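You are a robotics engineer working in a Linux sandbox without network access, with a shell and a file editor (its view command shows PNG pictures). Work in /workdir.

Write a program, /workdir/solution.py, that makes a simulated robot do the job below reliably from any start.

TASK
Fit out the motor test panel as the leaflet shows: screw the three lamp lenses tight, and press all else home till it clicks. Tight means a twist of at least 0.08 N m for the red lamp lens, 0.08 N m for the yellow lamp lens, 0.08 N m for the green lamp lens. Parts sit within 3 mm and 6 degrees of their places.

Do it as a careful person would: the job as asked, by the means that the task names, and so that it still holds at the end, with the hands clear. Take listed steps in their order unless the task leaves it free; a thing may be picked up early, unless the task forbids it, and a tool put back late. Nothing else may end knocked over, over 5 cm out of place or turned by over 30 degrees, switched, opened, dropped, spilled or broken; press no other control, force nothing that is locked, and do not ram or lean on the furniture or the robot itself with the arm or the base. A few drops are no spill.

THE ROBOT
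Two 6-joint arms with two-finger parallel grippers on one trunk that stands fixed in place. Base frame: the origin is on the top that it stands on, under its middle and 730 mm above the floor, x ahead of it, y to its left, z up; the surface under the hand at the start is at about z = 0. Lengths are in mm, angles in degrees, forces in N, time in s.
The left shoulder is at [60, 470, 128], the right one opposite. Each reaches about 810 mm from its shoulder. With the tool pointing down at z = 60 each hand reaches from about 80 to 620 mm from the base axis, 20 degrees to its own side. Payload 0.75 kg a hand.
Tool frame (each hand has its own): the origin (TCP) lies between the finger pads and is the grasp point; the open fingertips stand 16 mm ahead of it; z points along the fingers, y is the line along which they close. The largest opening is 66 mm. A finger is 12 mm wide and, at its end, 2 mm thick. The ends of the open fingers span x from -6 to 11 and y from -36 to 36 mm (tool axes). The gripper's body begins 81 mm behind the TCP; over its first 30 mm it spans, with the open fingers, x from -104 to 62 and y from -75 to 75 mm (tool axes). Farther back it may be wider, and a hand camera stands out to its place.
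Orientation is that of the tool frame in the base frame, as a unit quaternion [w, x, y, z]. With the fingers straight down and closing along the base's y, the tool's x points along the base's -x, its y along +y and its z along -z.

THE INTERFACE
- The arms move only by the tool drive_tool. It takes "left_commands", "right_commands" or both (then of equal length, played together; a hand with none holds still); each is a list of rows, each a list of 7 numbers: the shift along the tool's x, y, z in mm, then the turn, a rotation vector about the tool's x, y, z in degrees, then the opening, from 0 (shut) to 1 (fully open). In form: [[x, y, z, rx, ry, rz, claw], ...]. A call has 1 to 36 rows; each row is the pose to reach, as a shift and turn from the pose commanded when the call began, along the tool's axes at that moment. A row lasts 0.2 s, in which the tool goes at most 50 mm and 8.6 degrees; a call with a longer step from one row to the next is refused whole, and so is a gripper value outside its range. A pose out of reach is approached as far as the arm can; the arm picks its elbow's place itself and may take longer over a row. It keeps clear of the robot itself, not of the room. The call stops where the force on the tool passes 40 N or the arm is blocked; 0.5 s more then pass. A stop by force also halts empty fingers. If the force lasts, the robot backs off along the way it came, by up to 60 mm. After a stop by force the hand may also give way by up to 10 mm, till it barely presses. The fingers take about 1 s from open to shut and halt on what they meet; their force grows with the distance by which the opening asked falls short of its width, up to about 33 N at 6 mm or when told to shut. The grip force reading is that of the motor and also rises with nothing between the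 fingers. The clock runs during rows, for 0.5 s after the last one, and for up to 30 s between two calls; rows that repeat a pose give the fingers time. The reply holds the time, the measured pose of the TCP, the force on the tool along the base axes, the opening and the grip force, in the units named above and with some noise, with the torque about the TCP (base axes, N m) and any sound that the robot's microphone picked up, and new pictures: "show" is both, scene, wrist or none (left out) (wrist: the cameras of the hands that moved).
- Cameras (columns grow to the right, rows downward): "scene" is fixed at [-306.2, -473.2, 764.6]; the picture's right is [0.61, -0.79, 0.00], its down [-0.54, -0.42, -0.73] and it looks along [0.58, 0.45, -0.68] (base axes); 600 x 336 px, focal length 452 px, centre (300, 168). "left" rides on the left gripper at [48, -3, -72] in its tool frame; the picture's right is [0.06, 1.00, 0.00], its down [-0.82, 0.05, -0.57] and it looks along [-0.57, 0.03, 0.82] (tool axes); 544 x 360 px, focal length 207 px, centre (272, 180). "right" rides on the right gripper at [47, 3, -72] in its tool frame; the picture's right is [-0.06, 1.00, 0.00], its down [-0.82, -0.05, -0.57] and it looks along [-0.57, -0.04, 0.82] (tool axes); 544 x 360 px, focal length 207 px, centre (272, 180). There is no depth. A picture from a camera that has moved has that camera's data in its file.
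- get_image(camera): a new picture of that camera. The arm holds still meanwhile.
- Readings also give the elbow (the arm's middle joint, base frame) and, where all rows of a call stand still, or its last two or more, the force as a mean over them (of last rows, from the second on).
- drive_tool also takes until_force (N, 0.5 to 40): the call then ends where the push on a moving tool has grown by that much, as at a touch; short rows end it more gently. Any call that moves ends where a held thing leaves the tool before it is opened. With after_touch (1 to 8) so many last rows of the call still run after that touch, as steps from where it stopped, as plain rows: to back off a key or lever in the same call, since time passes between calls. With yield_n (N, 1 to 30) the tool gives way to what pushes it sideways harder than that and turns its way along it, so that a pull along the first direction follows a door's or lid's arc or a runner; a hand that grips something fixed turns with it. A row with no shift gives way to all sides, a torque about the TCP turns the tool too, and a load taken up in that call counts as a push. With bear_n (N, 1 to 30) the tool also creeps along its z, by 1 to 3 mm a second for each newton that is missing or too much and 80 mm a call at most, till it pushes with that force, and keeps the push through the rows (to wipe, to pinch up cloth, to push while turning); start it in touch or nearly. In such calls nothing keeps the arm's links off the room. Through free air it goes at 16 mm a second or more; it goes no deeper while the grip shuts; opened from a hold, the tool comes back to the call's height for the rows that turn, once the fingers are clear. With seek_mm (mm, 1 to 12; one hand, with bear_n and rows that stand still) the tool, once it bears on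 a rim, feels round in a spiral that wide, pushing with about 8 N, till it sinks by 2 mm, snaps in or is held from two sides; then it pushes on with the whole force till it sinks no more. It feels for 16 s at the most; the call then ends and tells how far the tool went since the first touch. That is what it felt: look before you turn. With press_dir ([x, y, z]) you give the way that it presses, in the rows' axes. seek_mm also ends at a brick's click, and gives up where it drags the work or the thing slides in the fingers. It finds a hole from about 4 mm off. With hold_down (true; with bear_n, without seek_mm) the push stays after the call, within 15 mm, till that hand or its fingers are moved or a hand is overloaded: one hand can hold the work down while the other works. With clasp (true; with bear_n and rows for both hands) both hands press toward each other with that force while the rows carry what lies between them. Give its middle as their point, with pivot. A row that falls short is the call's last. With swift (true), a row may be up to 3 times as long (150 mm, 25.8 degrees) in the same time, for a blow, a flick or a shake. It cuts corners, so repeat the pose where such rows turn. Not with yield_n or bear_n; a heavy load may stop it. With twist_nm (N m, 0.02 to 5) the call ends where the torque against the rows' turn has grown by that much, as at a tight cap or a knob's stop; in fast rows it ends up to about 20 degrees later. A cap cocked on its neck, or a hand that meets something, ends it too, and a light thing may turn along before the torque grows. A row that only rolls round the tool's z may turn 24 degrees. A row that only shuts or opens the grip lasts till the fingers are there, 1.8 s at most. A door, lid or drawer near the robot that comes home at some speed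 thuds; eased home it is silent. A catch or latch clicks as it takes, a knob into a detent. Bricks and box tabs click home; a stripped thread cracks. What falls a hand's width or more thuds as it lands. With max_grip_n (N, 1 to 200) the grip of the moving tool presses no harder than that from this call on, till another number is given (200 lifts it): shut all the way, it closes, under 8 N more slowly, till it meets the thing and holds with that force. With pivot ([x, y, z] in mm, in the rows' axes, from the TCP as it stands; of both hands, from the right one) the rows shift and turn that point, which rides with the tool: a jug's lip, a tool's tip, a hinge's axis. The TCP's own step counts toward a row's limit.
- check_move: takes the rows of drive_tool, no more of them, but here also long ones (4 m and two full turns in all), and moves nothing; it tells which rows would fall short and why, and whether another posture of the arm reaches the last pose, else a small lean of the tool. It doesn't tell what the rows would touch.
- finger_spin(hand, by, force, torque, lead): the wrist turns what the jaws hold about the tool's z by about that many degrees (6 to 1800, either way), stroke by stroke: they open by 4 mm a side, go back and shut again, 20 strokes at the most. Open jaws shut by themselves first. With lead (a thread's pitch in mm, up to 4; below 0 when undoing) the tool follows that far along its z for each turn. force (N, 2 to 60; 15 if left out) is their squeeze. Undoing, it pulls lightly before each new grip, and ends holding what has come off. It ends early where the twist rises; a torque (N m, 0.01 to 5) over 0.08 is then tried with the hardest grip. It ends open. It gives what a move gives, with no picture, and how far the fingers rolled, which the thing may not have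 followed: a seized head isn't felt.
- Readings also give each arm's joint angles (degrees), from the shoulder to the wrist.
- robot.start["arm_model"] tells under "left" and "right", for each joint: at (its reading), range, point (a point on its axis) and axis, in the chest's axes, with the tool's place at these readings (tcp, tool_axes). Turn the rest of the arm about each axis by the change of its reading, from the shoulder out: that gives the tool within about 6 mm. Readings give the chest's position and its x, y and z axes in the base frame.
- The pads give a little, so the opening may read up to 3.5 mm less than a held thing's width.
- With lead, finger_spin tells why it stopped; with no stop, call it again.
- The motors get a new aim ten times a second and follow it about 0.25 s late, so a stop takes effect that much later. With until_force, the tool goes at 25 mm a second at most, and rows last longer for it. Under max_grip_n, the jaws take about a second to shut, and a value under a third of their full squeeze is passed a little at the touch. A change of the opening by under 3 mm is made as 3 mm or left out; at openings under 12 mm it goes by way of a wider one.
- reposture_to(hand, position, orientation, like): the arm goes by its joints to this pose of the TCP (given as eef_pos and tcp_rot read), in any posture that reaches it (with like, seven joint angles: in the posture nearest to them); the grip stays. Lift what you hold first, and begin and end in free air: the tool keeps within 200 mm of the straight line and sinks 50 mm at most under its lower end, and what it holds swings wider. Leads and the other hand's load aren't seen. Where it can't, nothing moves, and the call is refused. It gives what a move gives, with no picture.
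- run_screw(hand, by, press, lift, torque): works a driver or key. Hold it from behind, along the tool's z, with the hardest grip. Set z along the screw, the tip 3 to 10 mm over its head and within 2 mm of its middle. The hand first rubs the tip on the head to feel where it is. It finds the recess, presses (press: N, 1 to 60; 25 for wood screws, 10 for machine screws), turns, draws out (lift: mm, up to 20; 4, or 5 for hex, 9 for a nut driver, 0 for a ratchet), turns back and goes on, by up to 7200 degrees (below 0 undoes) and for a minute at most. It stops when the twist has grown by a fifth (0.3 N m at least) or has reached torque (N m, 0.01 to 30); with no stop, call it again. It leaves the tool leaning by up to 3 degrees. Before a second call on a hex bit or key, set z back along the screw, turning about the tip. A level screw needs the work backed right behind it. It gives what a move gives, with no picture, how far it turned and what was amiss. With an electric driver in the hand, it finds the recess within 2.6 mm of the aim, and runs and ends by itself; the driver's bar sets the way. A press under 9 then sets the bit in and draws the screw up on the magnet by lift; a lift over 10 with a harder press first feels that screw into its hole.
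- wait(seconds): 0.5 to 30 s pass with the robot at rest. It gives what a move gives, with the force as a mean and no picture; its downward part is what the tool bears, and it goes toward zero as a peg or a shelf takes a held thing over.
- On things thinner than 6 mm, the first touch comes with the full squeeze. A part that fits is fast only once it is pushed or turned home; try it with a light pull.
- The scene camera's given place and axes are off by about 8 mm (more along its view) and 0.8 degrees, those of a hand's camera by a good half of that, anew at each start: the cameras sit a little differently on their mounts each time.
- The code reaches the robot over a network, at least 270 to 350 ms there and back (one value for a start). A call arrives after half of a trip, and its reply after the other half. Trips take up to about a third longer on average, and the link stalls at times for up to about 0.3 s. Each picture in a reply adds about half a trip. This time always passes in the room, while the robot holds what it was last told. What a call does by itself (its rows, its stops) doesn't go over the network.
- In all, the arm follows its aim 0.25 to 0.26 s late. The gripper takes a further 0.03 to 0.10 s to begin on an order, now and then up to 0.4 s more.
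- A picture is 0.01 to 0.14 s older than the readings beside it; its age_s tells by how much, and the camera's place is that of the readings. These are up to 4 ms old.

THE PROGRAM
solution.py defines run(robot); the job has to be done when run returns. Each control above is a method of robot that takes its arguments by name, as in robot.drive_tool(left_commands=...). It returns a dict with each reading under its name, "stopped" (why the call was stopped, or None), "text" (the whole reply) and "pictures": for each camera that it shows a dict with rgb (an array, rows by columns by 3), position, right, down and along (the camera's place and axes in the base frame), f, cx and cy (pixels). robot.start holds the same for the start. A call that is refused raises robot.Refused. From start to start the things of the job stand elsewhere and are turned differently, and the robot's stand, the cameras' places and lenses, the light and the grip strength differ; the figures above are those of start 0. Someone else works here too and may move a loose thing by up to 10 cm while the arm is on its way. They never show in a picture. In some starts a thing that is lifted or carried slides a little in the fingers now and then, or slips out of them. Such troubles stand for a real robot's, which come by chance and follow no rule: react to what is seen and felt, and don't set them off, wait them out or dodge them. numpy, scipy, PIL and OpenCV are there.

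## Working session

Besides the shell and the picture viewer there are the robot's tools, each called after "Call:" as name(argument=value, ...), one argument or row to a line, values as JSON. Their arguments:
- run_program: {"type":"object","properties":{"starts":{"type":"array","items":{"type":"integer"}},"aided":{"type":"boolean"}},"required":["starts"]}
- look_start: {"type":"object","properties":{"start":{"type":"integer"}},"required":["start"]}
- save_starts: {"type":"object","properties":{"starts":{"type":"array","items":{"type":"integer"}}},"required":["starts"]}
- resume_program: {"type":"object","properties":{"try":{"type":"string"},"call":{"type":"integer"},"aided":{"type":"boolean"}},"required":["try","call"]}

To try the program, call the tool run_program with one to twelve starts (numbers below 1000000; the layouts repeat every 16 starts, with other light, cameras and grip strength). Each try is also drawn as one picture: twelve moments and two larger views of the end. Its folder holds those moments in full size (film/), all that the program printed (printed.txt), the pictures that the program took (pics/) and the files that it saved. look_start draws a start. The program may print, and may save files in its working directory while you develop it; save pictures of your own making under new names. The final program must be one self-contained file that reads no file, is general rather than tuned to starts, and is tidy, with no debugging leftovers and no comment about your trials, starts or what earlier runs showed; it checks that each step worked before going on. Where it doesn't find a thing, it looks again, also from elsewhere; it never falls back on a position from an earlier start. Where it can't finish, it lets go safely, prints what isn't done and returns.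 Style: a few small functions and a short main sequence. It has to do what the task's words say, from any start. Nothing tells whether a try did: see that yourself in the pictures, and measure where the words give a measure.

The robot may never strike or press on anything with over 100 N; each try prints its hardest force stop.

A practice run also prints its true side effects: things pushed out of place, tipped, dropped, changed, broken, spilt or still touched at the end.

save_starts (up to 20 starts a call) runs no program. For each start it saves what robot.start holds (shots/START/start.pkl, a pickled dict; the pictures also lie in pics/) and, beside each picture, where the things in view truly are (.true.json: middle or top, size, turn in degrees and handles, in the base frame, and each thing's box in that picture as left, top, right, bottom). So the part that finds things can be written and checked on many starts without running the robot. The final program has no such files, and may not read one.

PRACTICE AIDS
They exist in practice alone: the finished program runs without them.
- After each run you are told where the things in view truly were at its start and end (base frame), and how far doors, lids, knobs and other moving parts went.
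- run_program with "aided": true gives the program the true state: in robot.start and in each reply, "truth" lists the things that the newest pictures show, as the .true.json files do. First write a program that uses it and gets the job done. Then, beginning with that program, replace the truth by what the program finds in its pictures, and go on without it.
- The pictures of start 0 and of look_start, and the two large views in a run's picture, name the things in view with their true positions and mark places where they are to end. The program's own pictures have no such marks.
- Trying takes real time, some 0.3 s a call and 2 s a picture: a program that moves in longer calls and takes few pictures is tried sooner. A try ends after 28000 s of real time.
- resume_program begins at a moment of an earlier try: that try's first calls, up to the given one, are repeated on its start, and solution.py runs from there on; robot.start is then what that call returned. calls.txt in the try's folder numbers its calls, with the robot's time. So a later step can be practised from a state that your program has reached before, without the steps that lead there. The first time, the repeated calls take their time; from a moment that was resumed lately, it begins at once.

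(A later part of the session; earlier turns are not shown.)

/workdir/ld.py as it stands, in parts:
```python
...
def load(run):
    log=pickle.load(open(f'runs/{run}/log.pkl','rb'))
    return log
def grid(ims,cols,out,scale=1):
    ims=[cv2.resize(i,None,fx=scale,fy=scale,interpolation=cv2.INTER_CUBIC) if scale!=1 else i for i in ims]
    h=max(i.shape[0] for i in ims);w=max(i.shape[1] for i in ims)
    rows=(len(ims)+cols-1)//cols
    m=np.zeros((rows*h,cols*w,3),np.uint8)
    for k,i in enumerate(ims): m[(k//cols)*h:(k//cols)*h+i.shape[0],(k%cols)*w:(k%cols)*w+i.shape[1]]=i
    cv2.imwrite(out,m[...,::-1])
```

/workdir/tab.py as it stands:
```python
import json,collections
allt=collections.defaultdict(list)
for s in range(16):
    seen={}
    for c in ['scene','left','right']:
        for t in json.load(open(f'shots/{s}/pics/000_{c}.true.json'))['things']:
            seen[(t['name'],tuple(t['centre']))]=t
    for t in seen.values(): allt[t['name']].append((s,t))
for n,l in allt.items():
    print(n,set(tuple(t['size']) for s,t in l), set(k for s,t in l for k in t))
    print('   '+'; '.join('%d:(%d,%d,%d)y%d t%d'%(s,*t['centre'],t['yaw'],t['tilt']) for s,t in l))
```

```bash
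cd /workdir && cat src/f_hand.py; cat old/m2*.py
```

```text
# ---------------------------------------------------------------- a hand: where it truly is, and how it is moved
FULL_GAP = 66.0
# The readings are off by six joint offsets and by a shift and turn of the arm about its shoulder.
USUAL_ERRORS = np.array([0, 0.2, 0, 0, 0.15, 0, 0, 0, 0.4, 0, -0.3, 0])
ERROR_SPREAD = np.array([0.6, 0.5, 0.5, 2.6, 1.7, 2.8, 6, 4, 1.5, 0.3, 0.4, 0.4])


class Trouble(Exception):
    """A step did not work out."""


def sag_and_friction(q):
    """For each joint, in degrees: how far the arm's weight bends it, and how far it trails a moving command."""
    s, c = np.sin(np.radians(q)), np.cos(np.radians(q))
    fore_s, fore_c = np.sin(np.radians(q[1] + q[2])), np.cos(np.radians(q[1] + q[2]))
    reach = (UPPER_ARM * np.sin(np.radians(q[1] + ELBOW_BEND)) + FOREARM * fore_s + 100 * (fore_s * c[4] + fore_c * s[4] * c[3])) / 500
    sag = [0, 1.62 * reach - 0.19, 0.36, -0.41 * fore_s * s[3] * s[4], 0.33 * (fore_s * c[3] * c[4] + fore_c * s[4]), -0.07]
    return np.array(sag), np.array([0.17, 0.35 + 0.79 * abs(reach), 0.44, 0.13, 0.19, 0.28])


def pose_gap(A, B):
    """Shift and turn from pose A to pose B, in base axes."""
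    return np.r_[B[:3, 3] - A[:3, 3], rotvec(B[:3, :3] @ A[:3, :3].T)]


class Hand:
    def __init__(self, robot, name):
        self.robot, self.name, self.side = robot, name, SIDE[name]
        self.errors, self.sightings, self.balance = USUAL_ERRORS.copy(), [], np.ones(3)
        self.claw, self.aim, self.load = 1.0, None, None
        self.read(robot.start)
        picture = robot.start['pictures'][name]
        camera = squared(pose(np.array([picture['right'], picture['down'], picture['along']]).T, picture['position']))
        self.mount = inv(forward(self.side, self.q)) @ camera

    def read(self, reply):
        """Take in a reply. The joint angles come rounded, so the pose reading refines them."""
        self.reply, self.gap = reply, reply[self.name + '_finger_gap']
        self.force = np.array(reply[self.name + '_contact_force'])
        q = np.array(reply[self.name + '_joint angles'])[[0, 1, 3, 4, 5, 6]]
        T = pose(Rotation.from_quat(np.roll(reply[self.name + '_tcp_rot'], -1)).as_matrix(), reply[self.name + '_eef_pos'])
        weights = np.array([10, 10, 10, 15, 15, 15])
        J = jacobian(self.side, q) * weights[:, None]
        self.q = q + np.linalg.solve(J.T @ J + np.eye(6) / 0.035 ** 2, J.T @ (weights * pose_gap(forward(self.side, q), T)))

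    def stand(self, errors):
        return pose(p=shoulder(self.side)) @ step(errors[6:]) @ pose(p=-shoulder(self.side))

    def tool(self, q, errors=None):
        """The tool's true pose at these joint readings."""
        errors = self.errors if errors is None else errors
        return self.stand(errors) @ forward(self.side, q + errors[:6])

    def joints(self, T):
        return inverse(self.side, inv(self.stand(self.errors)) @ T) - self.errors[:6]

    @property
    def T(self):
        return self.tool(self.q)

    def calibrate(self):
        """Find the errors that best explain the sightings: joint readings, the tool's pose as seen, and its weights."""
        def misses(errors):
            tools = self.tool(np.array([q for q, _, _ in self.sightings]), errors)
            seen = [weights @ pose_gap(tool, T) for tool, (_, T, weights) in zip(tools, self.sightings)]
            return np.concatenate([(errors - USUAL_ERRORS) / ERROR_SPREAD, *seen])
        self.errors = least_squares(misses, self.errors, loss='soft_l1', f_scale=2, xtol=1e-3, ftol=1e-3, max_nfev=12).x

    def view(self, picture, q, gap):
        tool = self.tool(q)
        view = View(picture, tool @ self.mount, [Thing(finger_shape(round(gap)), tool)], self.balance)
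        view.hand, view.q, view.gap = self, q, gap
        return view

    def look(self):
        """The view from here: the picture that came with the last move, or else a new one."""
        pictures = self.reply.pop('pictures', None) or self.robot.get_image(camera=self.name)['pictures']
        return self.view(pictures[self.name], self.q, self.gap)

    def anchor(self):
        """Rows count from the last command, which is not read back: make it a known one."""
        self.aim = forward(self.side, self.q - sag_and_friction(self.q)[0])
        turn = np.roll(Rotation.from_matrix(self.aim[:3, :3]).as_quat(), 1)
        self.read(self.robot.reposture_to(hand=self.name, position=self.aim[:3, 3].tolist(), orientation=turn.tolist()))

    def send(self, commands, show='none', **options):
        """Play joint commands as rows, in as many calls as that takes. Returns why the robot stopped, if it did."""
        if self.aim is None:
            self.anchor()
        poses = [self.aim]
        for last, T in ((poses[-1], T) for T in forward(self.side, np.array(commands))):
            gap = pose_gap(last, T)
            count = int(max(np.linalg.norm(gap[:3]) / 49, np.linalg.norm(gap[3:]) / 8.4)) + 1
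            poses += [between(last, T, (k + 1) / count) for k in range(count)]
        poses = poses[1:]
        while poses:
            count = len(poses) if len(poses) <= 22 else min(20, len(poses) - 5)
            rows = [[*unstep(inv(self.aim) @ T).tolist(), self.claw] for T in poses[:count]]
            self.aim, poses = poses[count - 1], poses[count:]
            self.read(self.robot.drive_tool(**{self.name + '_commands': rows}, show='none' if poses else show, **options))
            if self.reply['stopped']:
                self.aim = None
                return self.reply['stopped']

    def drive(self, route, speed=200, gap=None, show='none'):
        """Pass through joint positions, leading each joint by its sag and friction, and come to rest without strain."""
        self.claw = self.claw if gap is None else float(np.clip(gap / FULL_GAP, 0, 1))
        commands = []
        for a, b in zip([self.q, *route], route):
            moves = [pose_gap(*pair) for pair in itertools.pairwise(forward(self.side, np.linspace(a, b, 7)))]
            count = int(max(np.linalg.norm(moves, axis=1).sum() / speed * 5, np.linalg.norm(np.array(moves)[:, 3:], axis=1).sum() / 7.4)) + 1
            for q in np.linspace(a, b, count + 1)[1:]:
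                sag, friction = sag_and_friction(q)
                commands.append(q - sag + friction * np.clip((b - a) / 0.05, -1, 1))
        stopped = self.send(commands + commands[-1:] * 2 + [q - sag], show)
        if stopped:
            raise Trouble(f'the {self.name} hand was stopped: {stopped}')

    def line(self, T, speed=100, **options):
        """Go straight to a pose."""
        count = int(np.linalg.norm(pose_gap(self.T, T)) / (speed / 5.2)) + 1
        self.drive([self.joints(between(self.T, T, (k + 1) / count)) for k in range(count)], speed, **options)

    def settle(self, T, within, tries=5):
        """Correct small misses until the tool is this close to its place, seen from above."""
        for _ in range(tries):
            if np.linalg.norm(pose_gap(self.T, T)[:3] * (1, 1, 0.4)) < within:
                return
            self.line(T)

    def set_gap(self, gap, show='none'):
        """Move the fingers alone."""
        self.claw = float(np.clip(gap / FULL_GAP, 0, 1))
        self.read(self.robot.drive_tool(**{self.name + '_commands': [[0, 0, 0, 0, 0, 0, self.claw]] * 2}, show=show))


from m1 import *
from h7 import S2
from h1 import fingers
from h2 import FP
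def scene(s):
    D=pickle.load(open('cache/s%d.pkl'%s,'rb'));P=np.array([t['centre'] for t in D['truth'] if t['name']=='test panel'][0],float);P[2]=2.8
    V=[]
    for h in SIDE:
        W=[View(d['picture'],d['tool']@d['mount'],[(fingers(d['gap'],**FP),d['tool'])]) for d in D['views'] if d['h']==h];C=[]
        for v,d in zip(W,[d for d in D['views'] if d['h']==h]):
            v.tag,v.h=d['tag'],h
            p=P+np.array([(-40,-30,30),(35,-15,30),(-72,37,30),(-72,-37,30),(40,5,30)]);uv,z=v.pixels(p);ok=v.holds(uv,3)&~v.hidden(p)
            if ok.any(): C+=list(v.colours(uv[ok][None])[0])
        g=np.median(C,0)
        for v in W: v.rgb*=np.float32(170/g)
        V+=W
    return V,pose(p=P),D['truth']
def seeing(V,c,others,n=5,r=20):
    R=[]
    pts=c+np.array([(0,0,5),(r,0,5),(-r,0,5),(0,r,5),(0,-r,5)])
    for v in V:
        uv,z=v.pixels(pts);ok=v.holds(uv,4)&(z>20)&~v.hidden(pts,others)
        if ok.sum()>=4: R.append((np.linalg.norm(v.T[:3,3]-c)*(1.4-.08*ok.sum())/max(unit(v.T[:3,3]-c)[2],.2),v))
    return [v for _,v in sorted(R,key=lambda r:r[0])[:n]]
def search(shape,rests,span,c,views,others):
    mid=(corners(shape).min(0)+corners(shape).max(0))/2;G=[]
    for R in rests:
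        n0=len(G)
        for yaw in np.arange(0,span,20) if not(len(shape)==2 and shape[1].facing is not None and abs(R[2,2])>.9) else [0]:
            Rr=rot(yaw*Z)@R;G.append(slide(shape,pose(Rr,c-Rr@mid),views[:2],4,others,steps=2))
        G=G[:n0]+sorted(G[n0:],key=lambda g:-g[0])[:3]
    F=[fit(shape,T,views,(5,5,4,12,12,15),frame=pose(p=c),reaches=(5,4,3,2,2),others=others,spacing=2.5) for _,T in G]
    return sorted(F,key=lambda f:-f.score),mid
if __name__=='__main__':
  OUT=[]
  for s in [16]+list(range(1,12)):
    V,PT,truth=scene(s);others=[(S2[:1],PT)];t0=time.time()
    for t in truth:
        if t['name'] not in KINDS: continue
        bld,rests,span=KINDS[t['name']];c=np.array(t['centre'],float);views=seeing(V,c,others)
        if not views: print(s,t['name'],'unseen');continue
        F,mid=search(bld(),rests,span,c,views,others);f=F[0]
        OUT.append(dict(s=s,name=t['name'],T=f.T,match=f.match,truth=t,n=len(views),err=apply(f.T,mid)-c))
    print(s,round(time.time()-t0))
  pickle.dump(OUT,open('partfits.pkl','wb'))
  for k in KINDS:
    G=[o for o in OUT if o['name']==k];print(k,np.array([o['match'] for o in G]),'\n   err',np.median([o['err'] for o in G],0),np.array([np.linalg.norm(o['err']) for o in G]).round(1),'\n   tilt',[(int(angle(o['T'][:3,2],Z)),int(o['truth']['tilt'])) for o in G] if 'fuse' not in k else '')
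```

```bash
cd /workdir && cat ld.py && cat old/x_cal.py && cat old/h2.py && python3 tab.py | head -50 && cat runs/005_start1/calls.txt | head -20
```

```text
import pickle,numpy as np,cv2
from base import *
def load(run):
    log=pickle.load(open(f'runs/{run}/log.pkl','rb'))
    return log
def grid(ims,cols,out,scale=1):
    ims=[cv2.resize(i,None,fx=scale,fy=scale,interpolation=cv2.INTER_CUBIC) if scale!=1 else i for i in ims]
    h=max(i.shape[0] for i in ims);w=max(i.shape[1] for i in ims)
    rows=(len(ims)+cols-1)//cols
    m=np.zeros((rows*h,cols*w,3),np.uint8)
    for k,i in enumerate(ims): m[(k//cols)*h:(k//cols)*h+i.shape[0],(k%cols)*w:(k%cols)*w+i.shape[1]]=i
    cv2.imwrite(out,m[...,::-1])
import pickle,time
FR=np.array([0.23,0.8,0.6,0.15,0.3,0.4])
def sag(q):
    s=lambda a:np.sin(np.radians(a))
    return np.array([0,0.7+0.9*s(q[1]+11),0.35,0,0,0])
class A:
    def __init__(s,robot,h,log):
        s.r,s.h,s.side,s.log=robot,h,SIDE[h],log
        s.read(robot.start)
        T=forward(s.side,s.q-sag(s.q));x=Rotation.from_matrix(T[:3,:3]).as_quat()
        s.read(robot.reposture_to(hand=h,position=T[:3,3].tolist(),orientation=x[[3,0,1,2]].tolist()));s.cmd=T
    def read(s,r): s.q=np.array(r[s.h+'_joint angles'])[[0,1,3,4,5,6]]
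    def go(s,T,tag,claw=1.,show='wrist'):
        q=inverse(s.side,T)
        if joint_room(q)<0: return
        q0=s.q.copy();d=q-q0
        A_,B_=forward(s.side,q0),forward(s.side,q)
        ts=np.linspace(0,1,21);Ts=forward(s.side,q0+ts[:,None]*d)
        n=int(np.ceil(max(1,sum(np.linalg.norm(np.diff(Ts[:,:3,3],axis=0),axis=1))/40,sum(np.linalg.norm(rotvec(inv(a)@b)) for a,b in zip(Ts,Ts[1:]))/7.5)))
        sg=np.clip(d/.05,-1,1)
        qs=[q0+d*k/n for k in range(1,n+1)]
        cm=[a-sag(a)+FR*sg for a in qs];cm+=[cm[-1]]*2+[q-sag(q)]
        Ts=[]
        for c in cm:
            U=forward(s.side,c);V=Ts[-1] if Ts else s.cmd;x=unstep(inv(V)@U)
            m=int(np.ceil(max(1,np.linalg.norm(x[:3])/49,np.linalg.norm(x[3:])/8.4)))
            Ts+=[between(V,U,k/m) for k in range(1,m+1)]
        t=time.time()
        while Ts:
            # rotation vectors stay under a half turn within a call
            k=len(Ts) if len(Ts)<=20 else 20 if len(Ts)>25 else len(Ts)-5
            part,Ts=Ts[:k],Ts[k:]
            r=s.r.drive_tool(**{s.h+'_commands':[[*unstep(inv(s.cmd)@U).tolist(),claw] for U in part]},show='none' if Ts else show)
            s.cmd=part[-1];s.read(r)
            if r['stopped']: print(tag,r['stopped'])
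        r.update(tag=tag,h=s.h,q0=q0,qd=q,qc=cm[-2],qr=cm[-1],real=time.time()-t);s.log.append(r)
        return r
def run(robot):
    log=[];t0=time.time()
    arms={h:A(robot,h,log) for h in SIDE}
    P=np.array([t for t in robot.start['truth'] if t['name']=='test panel'][0]['centre']);P[2]=0
    rng=np.random.default_rng(int(robot.start['left_eef_pos'][0]*10))
    arms['right'].go(pointing_down((250,-400,270)),'park',show='none')
    for h,a in arms.items():
        s=a.side
        for x in (170,320,440):
            a.go(pointing_down((x,P[1]+s*320,270),0,5),'survey')
        for c in (.5,1.): a.go(pointing_down((300,P[1]+s*200,200),0,5),'claw',c)
        n=0
        for k in range(400):
            lean=rng.choice([0,0,0,45,-45,20,-20]);yaw=rng.uniform(-180,180)
            T=pointing_down(P+[rng.uniform(-80,60),rng.uniform(-110,110),rng.uniform(125,170)],yaw,lean)
            q=inverse(s,T)
            if joint_room(q)<3 or np.abs(q-a.q).max()>130: continue
            el,wr,Ts=links(s,a.q+np.linspace(0,1,12)[:,None]*(q-a.q))
            if wr[:,0].max()>440 or Ts[:,2,3].min()<120 or Ts[:,0,3].max()>440 or (Ts[:,0,3]-110*Ts[:,0,0]-120*Ts[:,0,2]).max()>490 or wr[:,0].min()<150: continue
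            cam=apply(T,[48,0,-72]);way=T[:3,:3]@[-.3,0,.95];hit=cam+way*(cam[2]-35)/-way[2]
            if np.abs(hit-P)[0]>80 or np.abs(hit-P)[1]>120: continue
            a.go(T,'cal');n+=1
            if n%4==0:
                for m in (3,1):
                    a.go(shifted(forward(s,a.q),rng.normal(size=3)*m),'fine',show='none')
            if n==13: break
        a.go(shifted(forward(s,a.q),(0,0,60)),'up',show='none')
        a.go(pointing_down((250,s*430,270)),'park',show='none')
    pickle.dump(log,open('log.pkl','wb'))
    print(round(t0),round(time.time()-t0))
from dev import *
from h1 import fingers
from g2 import panel
FP=dict(xa=-1.37,xb=8.48,y0=-.11,t=1.85,xc=18.5,yc=23.9,xd=-32.85,yd=8.78)
PP=dict(H=30,lx=0,ly=-70,lp=35,lw=11,ll=20,lz=40.5,lh=9.5,lr=2.3,rx=72,ry=-35,rp=65,rw=20,rz=40.7,ra=9,rb=7,rc=9,rr=2.3,fx=0,fy=74,fw=29,fl=51,fz=36,mx=-72,my=0,mp=75,mr=15,mz=34,ax=72,ay=45,ar=18,az=39,bx=72,by=105,br=21,hx=105,hy=140)
def best_shift(shape,T,view,reach=44):
    s=outline(shape,T,view,spacing=5,grow=3);uv,_=view.pixels(apply(T,s[:,:3]))
    tints=np.array([p.tint or '' for p in shape])[s[:,5].astype(int)]
    d=np.arange(-reach,reach+1,2.);D=np.stack(np.meshgrid(d,d),-1).reshape(-1,2);score=0
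    for t in set(tints):
        lv=cv2.GaussianBlur(tint_level(t,view.rgb),(0,0),1.5);m=tints==t
        g=lambda u:cv2.remap(lv,u[...,0].astype(np.float32),u[...,1].astype(np.float32),cv2.INTER_LINEAR,borderMode=cv2.BORDER_REPLICATE)
        u=uv[m][:,None]+D;n=s[m,None,3:5]*2.5
        score=score+np.clip(g(u-n)-g(u+n),-.25,.25).sum(0)
    return D[np.argmax(score)],uv.mean(0)
if __name__=='__main__':
  mounts=pickle.load(open('mounts.pkl','rb'));S=panel(**PP)[1:];out=[];Fg=fingers(66,**FP)
  for s in [16]+list(range(1,12)):
    L=load('005_start%d'%s);c=[t['centre'] for r in L for t in r['truth'] if t['name']=='test panel'][0];PT=pose(p=(c[0],c[1],0))
    for h in SIDE:
        ms=[]
        for i,r in enumerate(L):
            if r['h']!=h or r['tag']!='cal': continue
            tool=B.tcp(r,h);M=mounts[s,h];v=View(r['pictures'][h],tool@M,[(Fg,tool)])
            d,u=best_shift(S,PT,v)
            ray=lambda u:unit(np.r_[(u-v.centre)/v.f,1]);w=np.degrees(np.cross(ray(u),ray(u+d)))
            T=v.T@pose(rot(w))@inv(v.T)@PT
            f=fit(S,T,[v],(15,15,15,5,5,5),frame=v.T,reaches=(8,6,4,3,2,2),grow=2)
            true=PT@inv(f.T)@tool
            out.append(dict(s=s,h=h,i=i,true=true,read=tool,match=f.match,count=f.count,known=f.known,fitT=f.T,PT=PT,M=M,q=np.array(r[h+'_joint angles'])[[0,1,3,4,5,6]],dq=r['qd']-r['q0']));ms.append(f.match)
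        E=np.array([np.r_[o['true'][:3,3]-o['read'][:3,3],rotvec(o['true'][:3,:3]@o['read'][:3,:3].T)] for o in out[-len(ms):]])
        print(s,h,np.round(ms,2),'\n    ',np.median(E,0),E.std(0))
  pickle.dump(out,open('calfits.pkl','wb'))
cartridge fuse {(14.0, 51.0, 14.0)} {'tilt', 'centre', 'name', 'box', 'foot_top_z', 'size', 'yaw'}
   0:(344,235,16)y83 t0; 0:(148,327,7)y131 t180; 0:(187,240,16)y-121 t0; 1:(234,204,16)y6 t0; 1:(160,192,7)y-164 t0; 1:(211,405,16)y48 t0; 2:(191,395,7)y-12 t0; 2:(225,421,16)y5 t0; 2:(391,301,16)y11 t0; 3:(372,208,16)y2 t0; 3:(270,429,13)y175 t15; 3:(257,318,16)y134 t0; 4:(230,278,16)y146 t0; 4:(280,233,16)y169 t0; 4:(369,354,16)y82 t0; 5:(437,331,7)y19 t79; 5:(286,445,16)y-31 t0; 5:(240,310,20)y-90 t0; 6:(214,227,16)y-177 t0; 6:(288,343,16)y29 t0; 6:(188,287,12)y-105 t12; 7:(294,151,7)y-87 t165; 7:(242,277,16)y-95 t0; 7:(211,421,7)y-54 t0; 8:(265,352,19)y-87 t10; 8:(175,358,7)y7 t100; 8:(326,307,16)y127 t0; 9:(279,156,16)y39 t0; 9:(407,222,7)y178 t0; 9:(179,219,16)y-160 t0; 10:(253,438,16)y-95 t0; 10:(219,505,16)y-169 t0; 10:(435,574,7)y32 t0; 11:(288,499,7)y-49 t108; 11:(344,398,16)y176 t0; 11:(233,250,16)y20 t0; 12:(226,287,16)y89 t0; 12:(411,151,7)y79 t170; 12:(405,285,16)y-156 t0; 13:(313,479,7)y-74 t0; 13:(155,230,12)y-85 t12; 13:(267,233,16)y145 t0; 14:(297,287,16)y-167 t0; 14:(253,489,16)y-155 t0; 14:(243,325,16)y151 t0; 15:(325,304,16)y-170 t0; 15:(197,302,7)y123 t180; 15:(215,355,13)y-75 t16
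fuse cover {(109.0, 65.0, 43.0)} {'tilt', 'centre', 'name', 'box', 'foot_top_z', 'size', 'yaw'}
   0:(353,449,31)y-66 t0; 1:(404,416,27)y-135 t5; 2:(328,425,31)y108 t0; 3:(386,372,31)y-76 t0; 4:(449,265,27)y-106 t8; 5:(380,428,31)y-7 t0; 6:(373,412,31)y-58 t0; 7:(315,388,31)y36 t0; 8:(446,390,29)y-20 t6; 9:(341,376,31)y-114 t0; 10:(355,511,31)y-65 t0; 11:(459,408,29)y-139 t7; 12:(445,422,27)y-68 t7; 13:(345,390,31)y-90 t0; 14:(442,407,31)y172 t0; 15:(460,381,29)y-1 t8
black capacitor {(36.0, 36.0, 60.0)} {'tilt', 'centre', 'name', 'box', 'foot_top_z', 'size', 'yaw'}
   0:(371,285,27)y117 t90; 1:(314,202,27)y110 t90; 2:(332,238,27)y16 t90; 3:(251,255,27)y-34 t90; 4:(360,269,27)y134 t90; 5:(308,259,18)y-91 t90; 6:(348,190,27)y39 t91; 7:(170,233,18)y176 t90; 8:(421,250,27)y-173 t89; 9:(171,333,27)y150 t90; 10:(394,363,27)y158 t90; 11:(514,266,18)y158 t90; 12:(233,347,27)y156 t90; 13:(92,319,18)y-29 t90; 14:(390,484,27)y-68 t90; 15:(279,375,27)y-163 t90
white capacitor {(30.0, 30.0, 52.0)} {'tilt', 'centre', 'name', 'box', 'foot_top_z', 'size', 'yaw'}
   0:(239,378,24)y-97 t90; 1:(285,405,24)y87 t90; 2:(446,445,20)y54 t101; 3:(415,246,24)y126 t90; 4:(277,483,20)y98 t79; 5:(198,495,24)y-21 t90; 6:(207,360,24)y52 t91; 7:(546,366,15)y38 t90; 8:(331,558,15)y-79 t90; 9:(319,219,24)y-150 t90; 10:(197,645,15)y-46 t90; 11:(252,429,24)y-1 t90; 12:(229,213,24)y73 t89; 13:(455,275,15)y-149 t90; 14:(333,486,24)y-27 t90; 15:(497,319,15)y9 t90
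link plug {(13.0, 32.0, 29.0)} {'tilt', 'centre', 'name', 'box', 'foot_top_z', 'size', 'yaw'}
   0:(282,-387,7)y142 t90; 0:(223,-183,16)y-107 t90; 0:(186,-239,16)y98 t90; 1:(153,-328,7)y167 t90; 1:(166,-201,9)y-180 t101; 1:(277,-353,26)y137 t0; 2:(293,-381,7)y-99 t90; 2:(211,-184,16)y-160 t90; 2:(143,-208,7)y163 t90; 3:(277,-309,16)y-161 t90; 3:(408,-328,16)y58 t90; 3:(472,-429,7)y-4 t90; 4:(452,-214,12)y-5 t90; 4:(224,-260,16)y158 t90; 4:(197,-153,7)y-31 t90; 5:(324,-269,26)y98 t0; 5:(212,-292,16)y-26 t90; 5:(417,-269,7)y81 t90; 6:(425,-355,7)y135 t90; 6:(306,-184,16)y133 t90; 6:(310,-312,16)y-139 t90; 7:(213,-240,9)y178 t101; 7:(352,-249,16)y-100 t90; 7:(420,-319,16)y-74 t90; 8:(430,-180,16)y-9 t90; 8:(373,-272,16)y-126 t90; 8:(243,-235,16)y91 t90; 9:(388,-211,7)y95 t90; 9:(216,-487,12)y-111 t92; 9:(341,-233,12)y90 t95; 10:(365,-259,16)y-105 t90; 10:(324,-94,16)y168 t90; 10:(430,-135,16)y-61 t90; 11:(338,-154,16)y132 t90; 11:(265,-372,9)y-90 t100; 11:(310,-120,9)y87 t101; 12:(381,-161,11)y90 t84; 12:(326,-199,16)y107 t90; 12:(216,-303,9)y174 t102; 13:(180,-386,7)y100 t90; 13:(269,-182,16)y-73 t90; 13:(294,-264,16)y152 t90; 14:(250,-253,16)y-83 t90; 14:(458,-153,9)y21 t101; 15:(359,-227,16)y130 t90; 15:(399,-332,16)y-96 t90; 15:(456,-333,9)y-7 t101
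orange relay {(34.0, 34.0, 54.0)} {'tilt', 'centre', 'name', 'box', 'foot_top_z', 'size', 'yaw'}
   0:(189,-327,26)y-92 t90; 1:(353,-432,17)y-11 t90; 2:(420,-321,22)y26 t90; 3:(219,-258,25)y-174 t107; 4:(288,-154,26)y-142 t90; 5:(306,-204,26)y88 t90; 6:(224,-438,17)y-19 t90; 7:(230,-368,26)y-72 t90; 8:(441,-324,26)y-4 t90; 9:(395,-433,26)y17 t90; 10:(250,-215,26)y2 t90; 11:(255,-291,26)y-13 t90; 12:(245,-205,26)y80 t90; 13:(387,-118,17)y80 t90; 14:(475,-297,21)y-31 t90; 15:(319,-315,26)y-100 t90
blue timer {(34.0, 34.0, 57.0)} {'tilt', 'centre', 'name', 'box', 'foot_top_z', 'size', 'yaw'}
   0:(389,-355,26)y-57 t90; 1:(277,-235,26)y155 t90; 2:(128,-313,17)y-168 t90; 3:(345,-264,26)y16 t90; 4:(222,-329,26)y40 t90; 5:(151,-223,22)y175 t102; 6:(182,-328,26)y145 t90; 7:(316,-371,40)y-94 t0; 8:(301,-235,26)y-40 t90; 9:(302,-499,21)y-68 t90; 10:(475,-192,17)y-109 t90; 11:(435,-290,26)y-56 t90; 12:(476,-324,17)y-97 t90; 13:(161,-214,24)y177 t102; 14:(465,-208,22)y0 t77; 15:(240,-205,26)y85 t90
red lamp lens {(27.0, 27.0, 25.0)} {'tilt', 'centre', 'name', 'box', 'foot_top_z', 'size', 'yaw'}
   0:(275,-183,22)y15 t0; 1:(210,-364,22)y-2 t0; 2:(270,-158,22)y-132 t0; 3:(251,-383,22)y168 t0; 4:(319,-267,22)y42 t0; 5:(287,-89,22)y-153 t0; 6:(409,-409,13)y-171 t0; 7:(333,-189,22)y52 t0; 8:(343,-118,17)y171 t25; 9:(384,-369,22)y-176 t0; 10:(403,-15,17)y-89 t22; 11:(254,-113,13)y179 t90; 12:(285,-401,22)y-154 t0; 13:(363,-449,13)y175 t88; 14:(209,-78,13)y1 t0; 15:(234,-370,22)y-70 t0
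yellow lamp lens {(27.0, 27.0, 25.0)} {'tilt', 'centre', 'name', 'box', 'foot_top_z', 'size', 'yaw'}
   0:(321,-104,13)y-2 t90; 1:(412,-202,13)y17 t0; 2:(415,-257,13)y-107 t0; 3:(288,-241,22)y-141 t0; 4:(278,-407,12)y3 t173; 5:(409,-187,17)y152 t25; 6:(316,-404,22)y-143 t0; 7:(327,-316,22)y22 t0; 8:(433,-262,22)y-61 t0; 9:(168,-262,17)y-76 t25; 10:(517,-40,13)y96 t90; 11:(465,-361,13)y-96 t0; 12:(233,-457,12)y168 t173; 13:(175,-274,22)y-55 t0; 14:(354,-150,22)y-149 t0
green lamp lens {(27.0, 27.0, 25.0)} {'tilt', 'centre', 'name', 'box', 'foot_top_z', 'size', 'yaw'}
   0:(217,-379,13)y146 t0; 1:(410,-424,13)y-174 t0; 2:(204,-376,13)y58 t0; 3:(445,-258,22)y-134 t0; 4:(497,-311,13)y76 t90; 5:(276,-329,13)y170 t0; 6:(148,-150,12)y-17 t173; 7:(304,-244,22)y-16 t0; 8:(206,-169,13)y3 t0; 9:(330,-397,22)y162 t0; 10:(517,-236,13)y-79 t90; 11:(146,-172,13)y106 t90; 12:(355,-295,22)y87 t0; 13:(402,-277,17)y77 t23; 14:(332,-225,22)y-99 t0; 15:(303,-226,22)y141 t0
test panel {(280.0, 210.0, 51.0)} {'tilt', 'centre', 'name', 'box', 'foot_top_z', 'size', 'yaw'}
   0:(280,50,26)y-90 t0; 1:(280,0,26)y-90 t0; 2:(280,50,26)y-90 t0; 3:(330,0,26)y-90 t0; 4:(330,50,26)y-90 t0; 5:(280,100,26)y-90 t0; 6:(280,0,26)y-90 t0; 7:(330,0,26)y-90 t0; 8:(330,50,26)y-90 t0; 9:(280,-50,26)y-90 t0; 10:(330,150,26)y-90 t0; 11:(330,50,26)y-90 t0; 12:(330,0,26)y-90 t0; 13:(280,50,26)y-90 t0; 14:(330,100,26)y-90 t0; 15:(330,0,26)y-90 t0
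test panel leaflet {(420.0, 193.0, 265.0)} {'tilt', 'centre', 'name', 'box', 'foot_top_z', 'size', 'yaw'}
   0:(570,65,133)y-93 t0; 1:(570,-36,133)y-90 t0; 9:(556,-63,133)y-95 t0; 10:(586,213,133)y-90 t0; 14:(627,23,133)y-89 t0; 15:(611,-90,133)y-86 t0
relay board {(230.0, 220.0, 20.0)} {'tilt', 'centre', 'name', 'box', 'foot_top_z', 'size', 'yaw'}
   2:(285,-245,10)y-90 t0; 3:(341,-309,10)y-84 t0; 4:(322,-249,10)y-99 t0; 6:(285,-295,10)y-90 t0; 7:(330,-297,10)y-94 t0; 8:(335,-245,10)y-90 t0; 11:(335,-245,10)y-90 t0; 12:(335,-295,10)y-90 t0; 13:(280,-250,10)y-93 t0; 14:(335,-195,10)y-90 t0; 15:(335,-295,10)y-90 t0
fuse board {(230.0, 220.0, 23.0)} {'tilt', 'centre', 'name', 'box', 'foot_top_z', 'size', 'yaw'}
   5:(285,395,12)y-90 t0
1 0.9 s reposture_to
2 2.0 s reposture_to
3 4.8 s drive_tool
4 7.8 s drive_tool
5 10.5 s drive_tool
6 12.7 s drive_tool
7 15.7 s drive_tool
8 17.6 s drive_tool
9 20.9 s drive_tool
10 23.5 s drive_tool
11 27.7 s drive_tool
12 29.6 s drive_tool
13 33.0 s drive_tool
14 35.0 s drive_tool
15 36.7 s drive_tool
16 41.0 s drive_tool
17 45.6 s drive_tool
18 49.7 s drive_tool
19 51.9 s drive_tool
20 53.9 s drive_tool
```

View /workdir/start0/pics/000_scene.png

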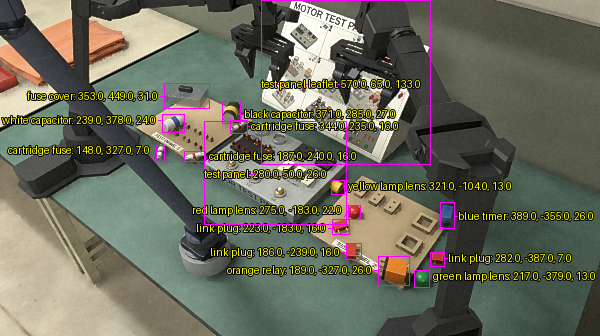

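```bash
cd /workdir && ls runs v | head -120; ls runs/003_start0/pics | head -40; ls runs/002_start0/pics | head -40
```

```text
runs:
002_start4
003_start0
004_start0
004_start10
004_start14
004_start5
005_start1
005_start10
005_start11
005_start16
005_start2
005_start3
005_start4
005_start5
005_start6
005_start7
005_start8
005_start9

v:
a.png
b.png
c.png
000_left.json
000_left.png
000_right.json
000_right.png
000_scene.json
000_scene.png
002_right.json
002_right.png
004_left.json
004_left.png
007_left.json
007_left.png
009_left.json
009_left.png
011_left.json
011_left.png
014_left.json
014_left.png
016_left.json
016_left.png
018_left.json
018_left.png
021_left.json
021_left.png
023_left.json
023_left.png
026_left.json
026_left.png
028_left.json
028_left.png
031_left.json
031_left.png
034_left.json
034_left.png
036_left.json
036_left.png
039_left.json
039_left.png
041_left.json
041_left.pngls: cannot access 'runs/002_start0/pics': No such file or directory
```

```bash
cd /workdir && python3 -c "
from dev import *
D=pickle.load(open('cache/s1.pkl','rb'))
print([ (d['h'],d['tag']) for d in D['views']])
ims=[d['picture']['rgb'] for d in D['views'] if d['tag']=='survey']
grid(ims,3,'v/a.png',1)
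for t in D['truth']: print(t)
L=load('005_start1');print(L[3]['text'])
"
```

```text
[('left', 'survey'), ('left', 'survey'), ('left', 'survey'), ('left', 'claw'), ('left', 'claw'), ('left', 'cal'), ('left', 'cal'), ('left', 'cal'), ('left', 'cal'), ('left', 'cal'), ('left', 'cal'), ('left', 'cal'), ('left', 'cal'), ('left', 'cal'), ('left', 'cal'), ('left', 'cal'), ('left', 'cal'), ('left', 'cal'), ('right', 'survey'), ('right', 'survey'), ('right', 'survey'), ('right', 'claw'), ('right', 'claw'), ('right', 'cal'), ('right', 'cal'), ('right', 'cal'), ('right', 'cal'), ('right', 'cal'), ('right', 'cal'), ('right', 'cal'), ('right', 'cal'), ('right', 'cal'), ('right', 'cal'), ('right', 'cal'), ('right', 'cal'), ('right', 'cal')]
{'name': 'cartridge fuse', 'centre': [234.0, 204.0, 16.0], 'size': [14.0, 51.0, 14.0], 'yaw': 6.0, 'tilt': 0, 'foot_top_z': [9.0, 23.0]}
{'name': 'cartridge fuse', 'centre': [160.0, 192.0, 7.0], 'size': [14.0, 51.0, 14.0], 'yaw': -164.0, 'tilt': 0, 'foot_top_z': [0.0, 14.0]}
{'name': 'cartridge fuse', 'centre': [211.0, 405.0, 16.0], 'size': [14.0, 51.0, 14.0], 'yaw': 48.0, 'tilt': 0, 'foot_top_z': [9.0, 23.0]}
{'name': 'fuse cover', 'centre': [404.0, 416.0, 27.0], 'size': [109.0, 65.0, 43.0], 'yaw': -135.0, 'tilt': 5, 'foot_top_z': [0.0, 54.0]}
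{'name': 'black capacitor', 'centre': [314.0, 202.0, 27.0], 'size': [36.0, 36.0, 60.0], 'yaw': 110.0, 'tilt': 90, 'foot_top_z': [9.0, 45.0]}
{'name': 'white capacitor', 'centre': [285.0, 405.0, 24.0], 'size': [30.0, 30.0, 52.0], 'yaw': 87.0, 'tilt': 90, 'foot_top_z': [9.0, 39.0]}
{'name': 'link plug', 'centre': [153.0, -328.0, 7.0], 'size': [13.0, 32.0, 29.0], 'yaw': 167.0, 'tilt': 90, 'foot_top_z': [0.0, 13.0]}
{'name': 'link plug', 'centre': [166.0, -201.0, 9.0], 'size': [13.0, 32.0, 29.0], 'yaw': -180.0, 'tilt': 101, 'foot_top_z': [0.0, 18.0]}
{'name': 'link plug', 'centre': [277.0, -353.0, 26.0], 'size': [13.0, 32.0, 29.0], 'yaw': 137.0, 'tilt': 0, 'foot_top_z': [11.0, 40.0]}
{'name': 'orange relay', 'centre': [353.0, -432.0, 17.0], 'size': [34.0, 34.0, 54.0], 'yaw': -11.0, 'tilt': 90, 'foot_top_z': [0.0, 34.0]}
{'name': 'blue timer', 'centre': [277.0, -235.0, 26.0], 'size': [34.0, 34.0, 57.0], 'yaw': 155.0, 'tilt': 90, 'foot_top_z': [9.0, 43.0]}
{'name': 'red lamp lens', 'centre': [210.0, -364.0, 22.0], 'size': [27.0, 27.0, 25.0], 'yaw': -2.0, 'tilt': 0, 'foot_top_z': [9.0, 34.0]}
{'name': 'yellow lamp lens', 'centre': [412.0, -202.0, 13.0], 'size': [27.0, 27.0, 25.0], 'yaw': 17.0, 'tilt': 0, 'foot_top_z': [0.0, 25.0]}
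{'name': 'green lamp lens', 'centre': [410.0, -424.0, 13.0], 'size': [27.0, 27.0, 25.0], 'yaw': -174.0, 'tilt': 0, 'foot_top_z': [0.0, 25.0]}
{'name': 'test panel', 'centre': [280.0, 0.0, 26.0], 'size': [280.0, 210.0, 51.0], 'yaw': -90.0, 'tilt': 0, 'foot_top_z': [0.0, 51.0]}
{'name': 'test panel leaflet', 'centre': [570.0, -36.0, 133.0], 'size': [420.0, 193.0, 265.0], 'yaw': -90.0, 'tilt': 0, 'foot_top_z': [0.0, 265.0]}
{'name': 'relay board', 'centre': [285.0, -295.0, 10.0], 'size': [230.0, 220.0, 20.0], 'yaw': -90.0, 'tilt': 0, 'foot_top_z': [0.0, 20.0]}
{'name': 'fuse board', 'centre': [289.0, 296.0, 12.0], 'size': [230.0, 220.0, 23.0], 'yaw': -92.0, 'tilt': 0, 'foot_top_z': [0.0, 23.0]}
clock: 12.7
left_eef_pos: [441.8, 320.3, 272.3]
left_tcp_rot: [-0.044, 0.003, 0.999, 0.001]
left_contact_force: [-1.2, 1.2, -0.6]
left_torque: [-0.04, 0.17, -0.05]
left_finger_gap: 65.9
left_finger_force: 0.1
left_joint angles: [20.6, 14.9, 0.0, 61.9, 1.7, 108.0, 20.8]
left_elbow: [186.0, 422.8, 402.9]
right_eef_pos: [249.8, -397.7, 269.8]
right_tcp_rot: [0.001, -0.003, 1.0, 0.0]
right_contact_force: [0.1, -0.4, 0.0]
right_torque: [0.02, 0.14, 0.0]
right_finger_gap: 65.9
right_finger_force: 0.0
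right_joint angles: [20.8, -28.9, 0.0, 109.3, 0.0, 99.6, 20.5]
right_elbow: [-27.1, -503.0, 418.8]
left joints allow a turn about the tool's z of: [190.0, -150.0]
chest position: [-0.0, -0.1, 128.0]
chest axes: [[1.0, 0.0, 0.0], [0.0, 1.0, 0.0], [0.0, 0.0, 1.0]]
```

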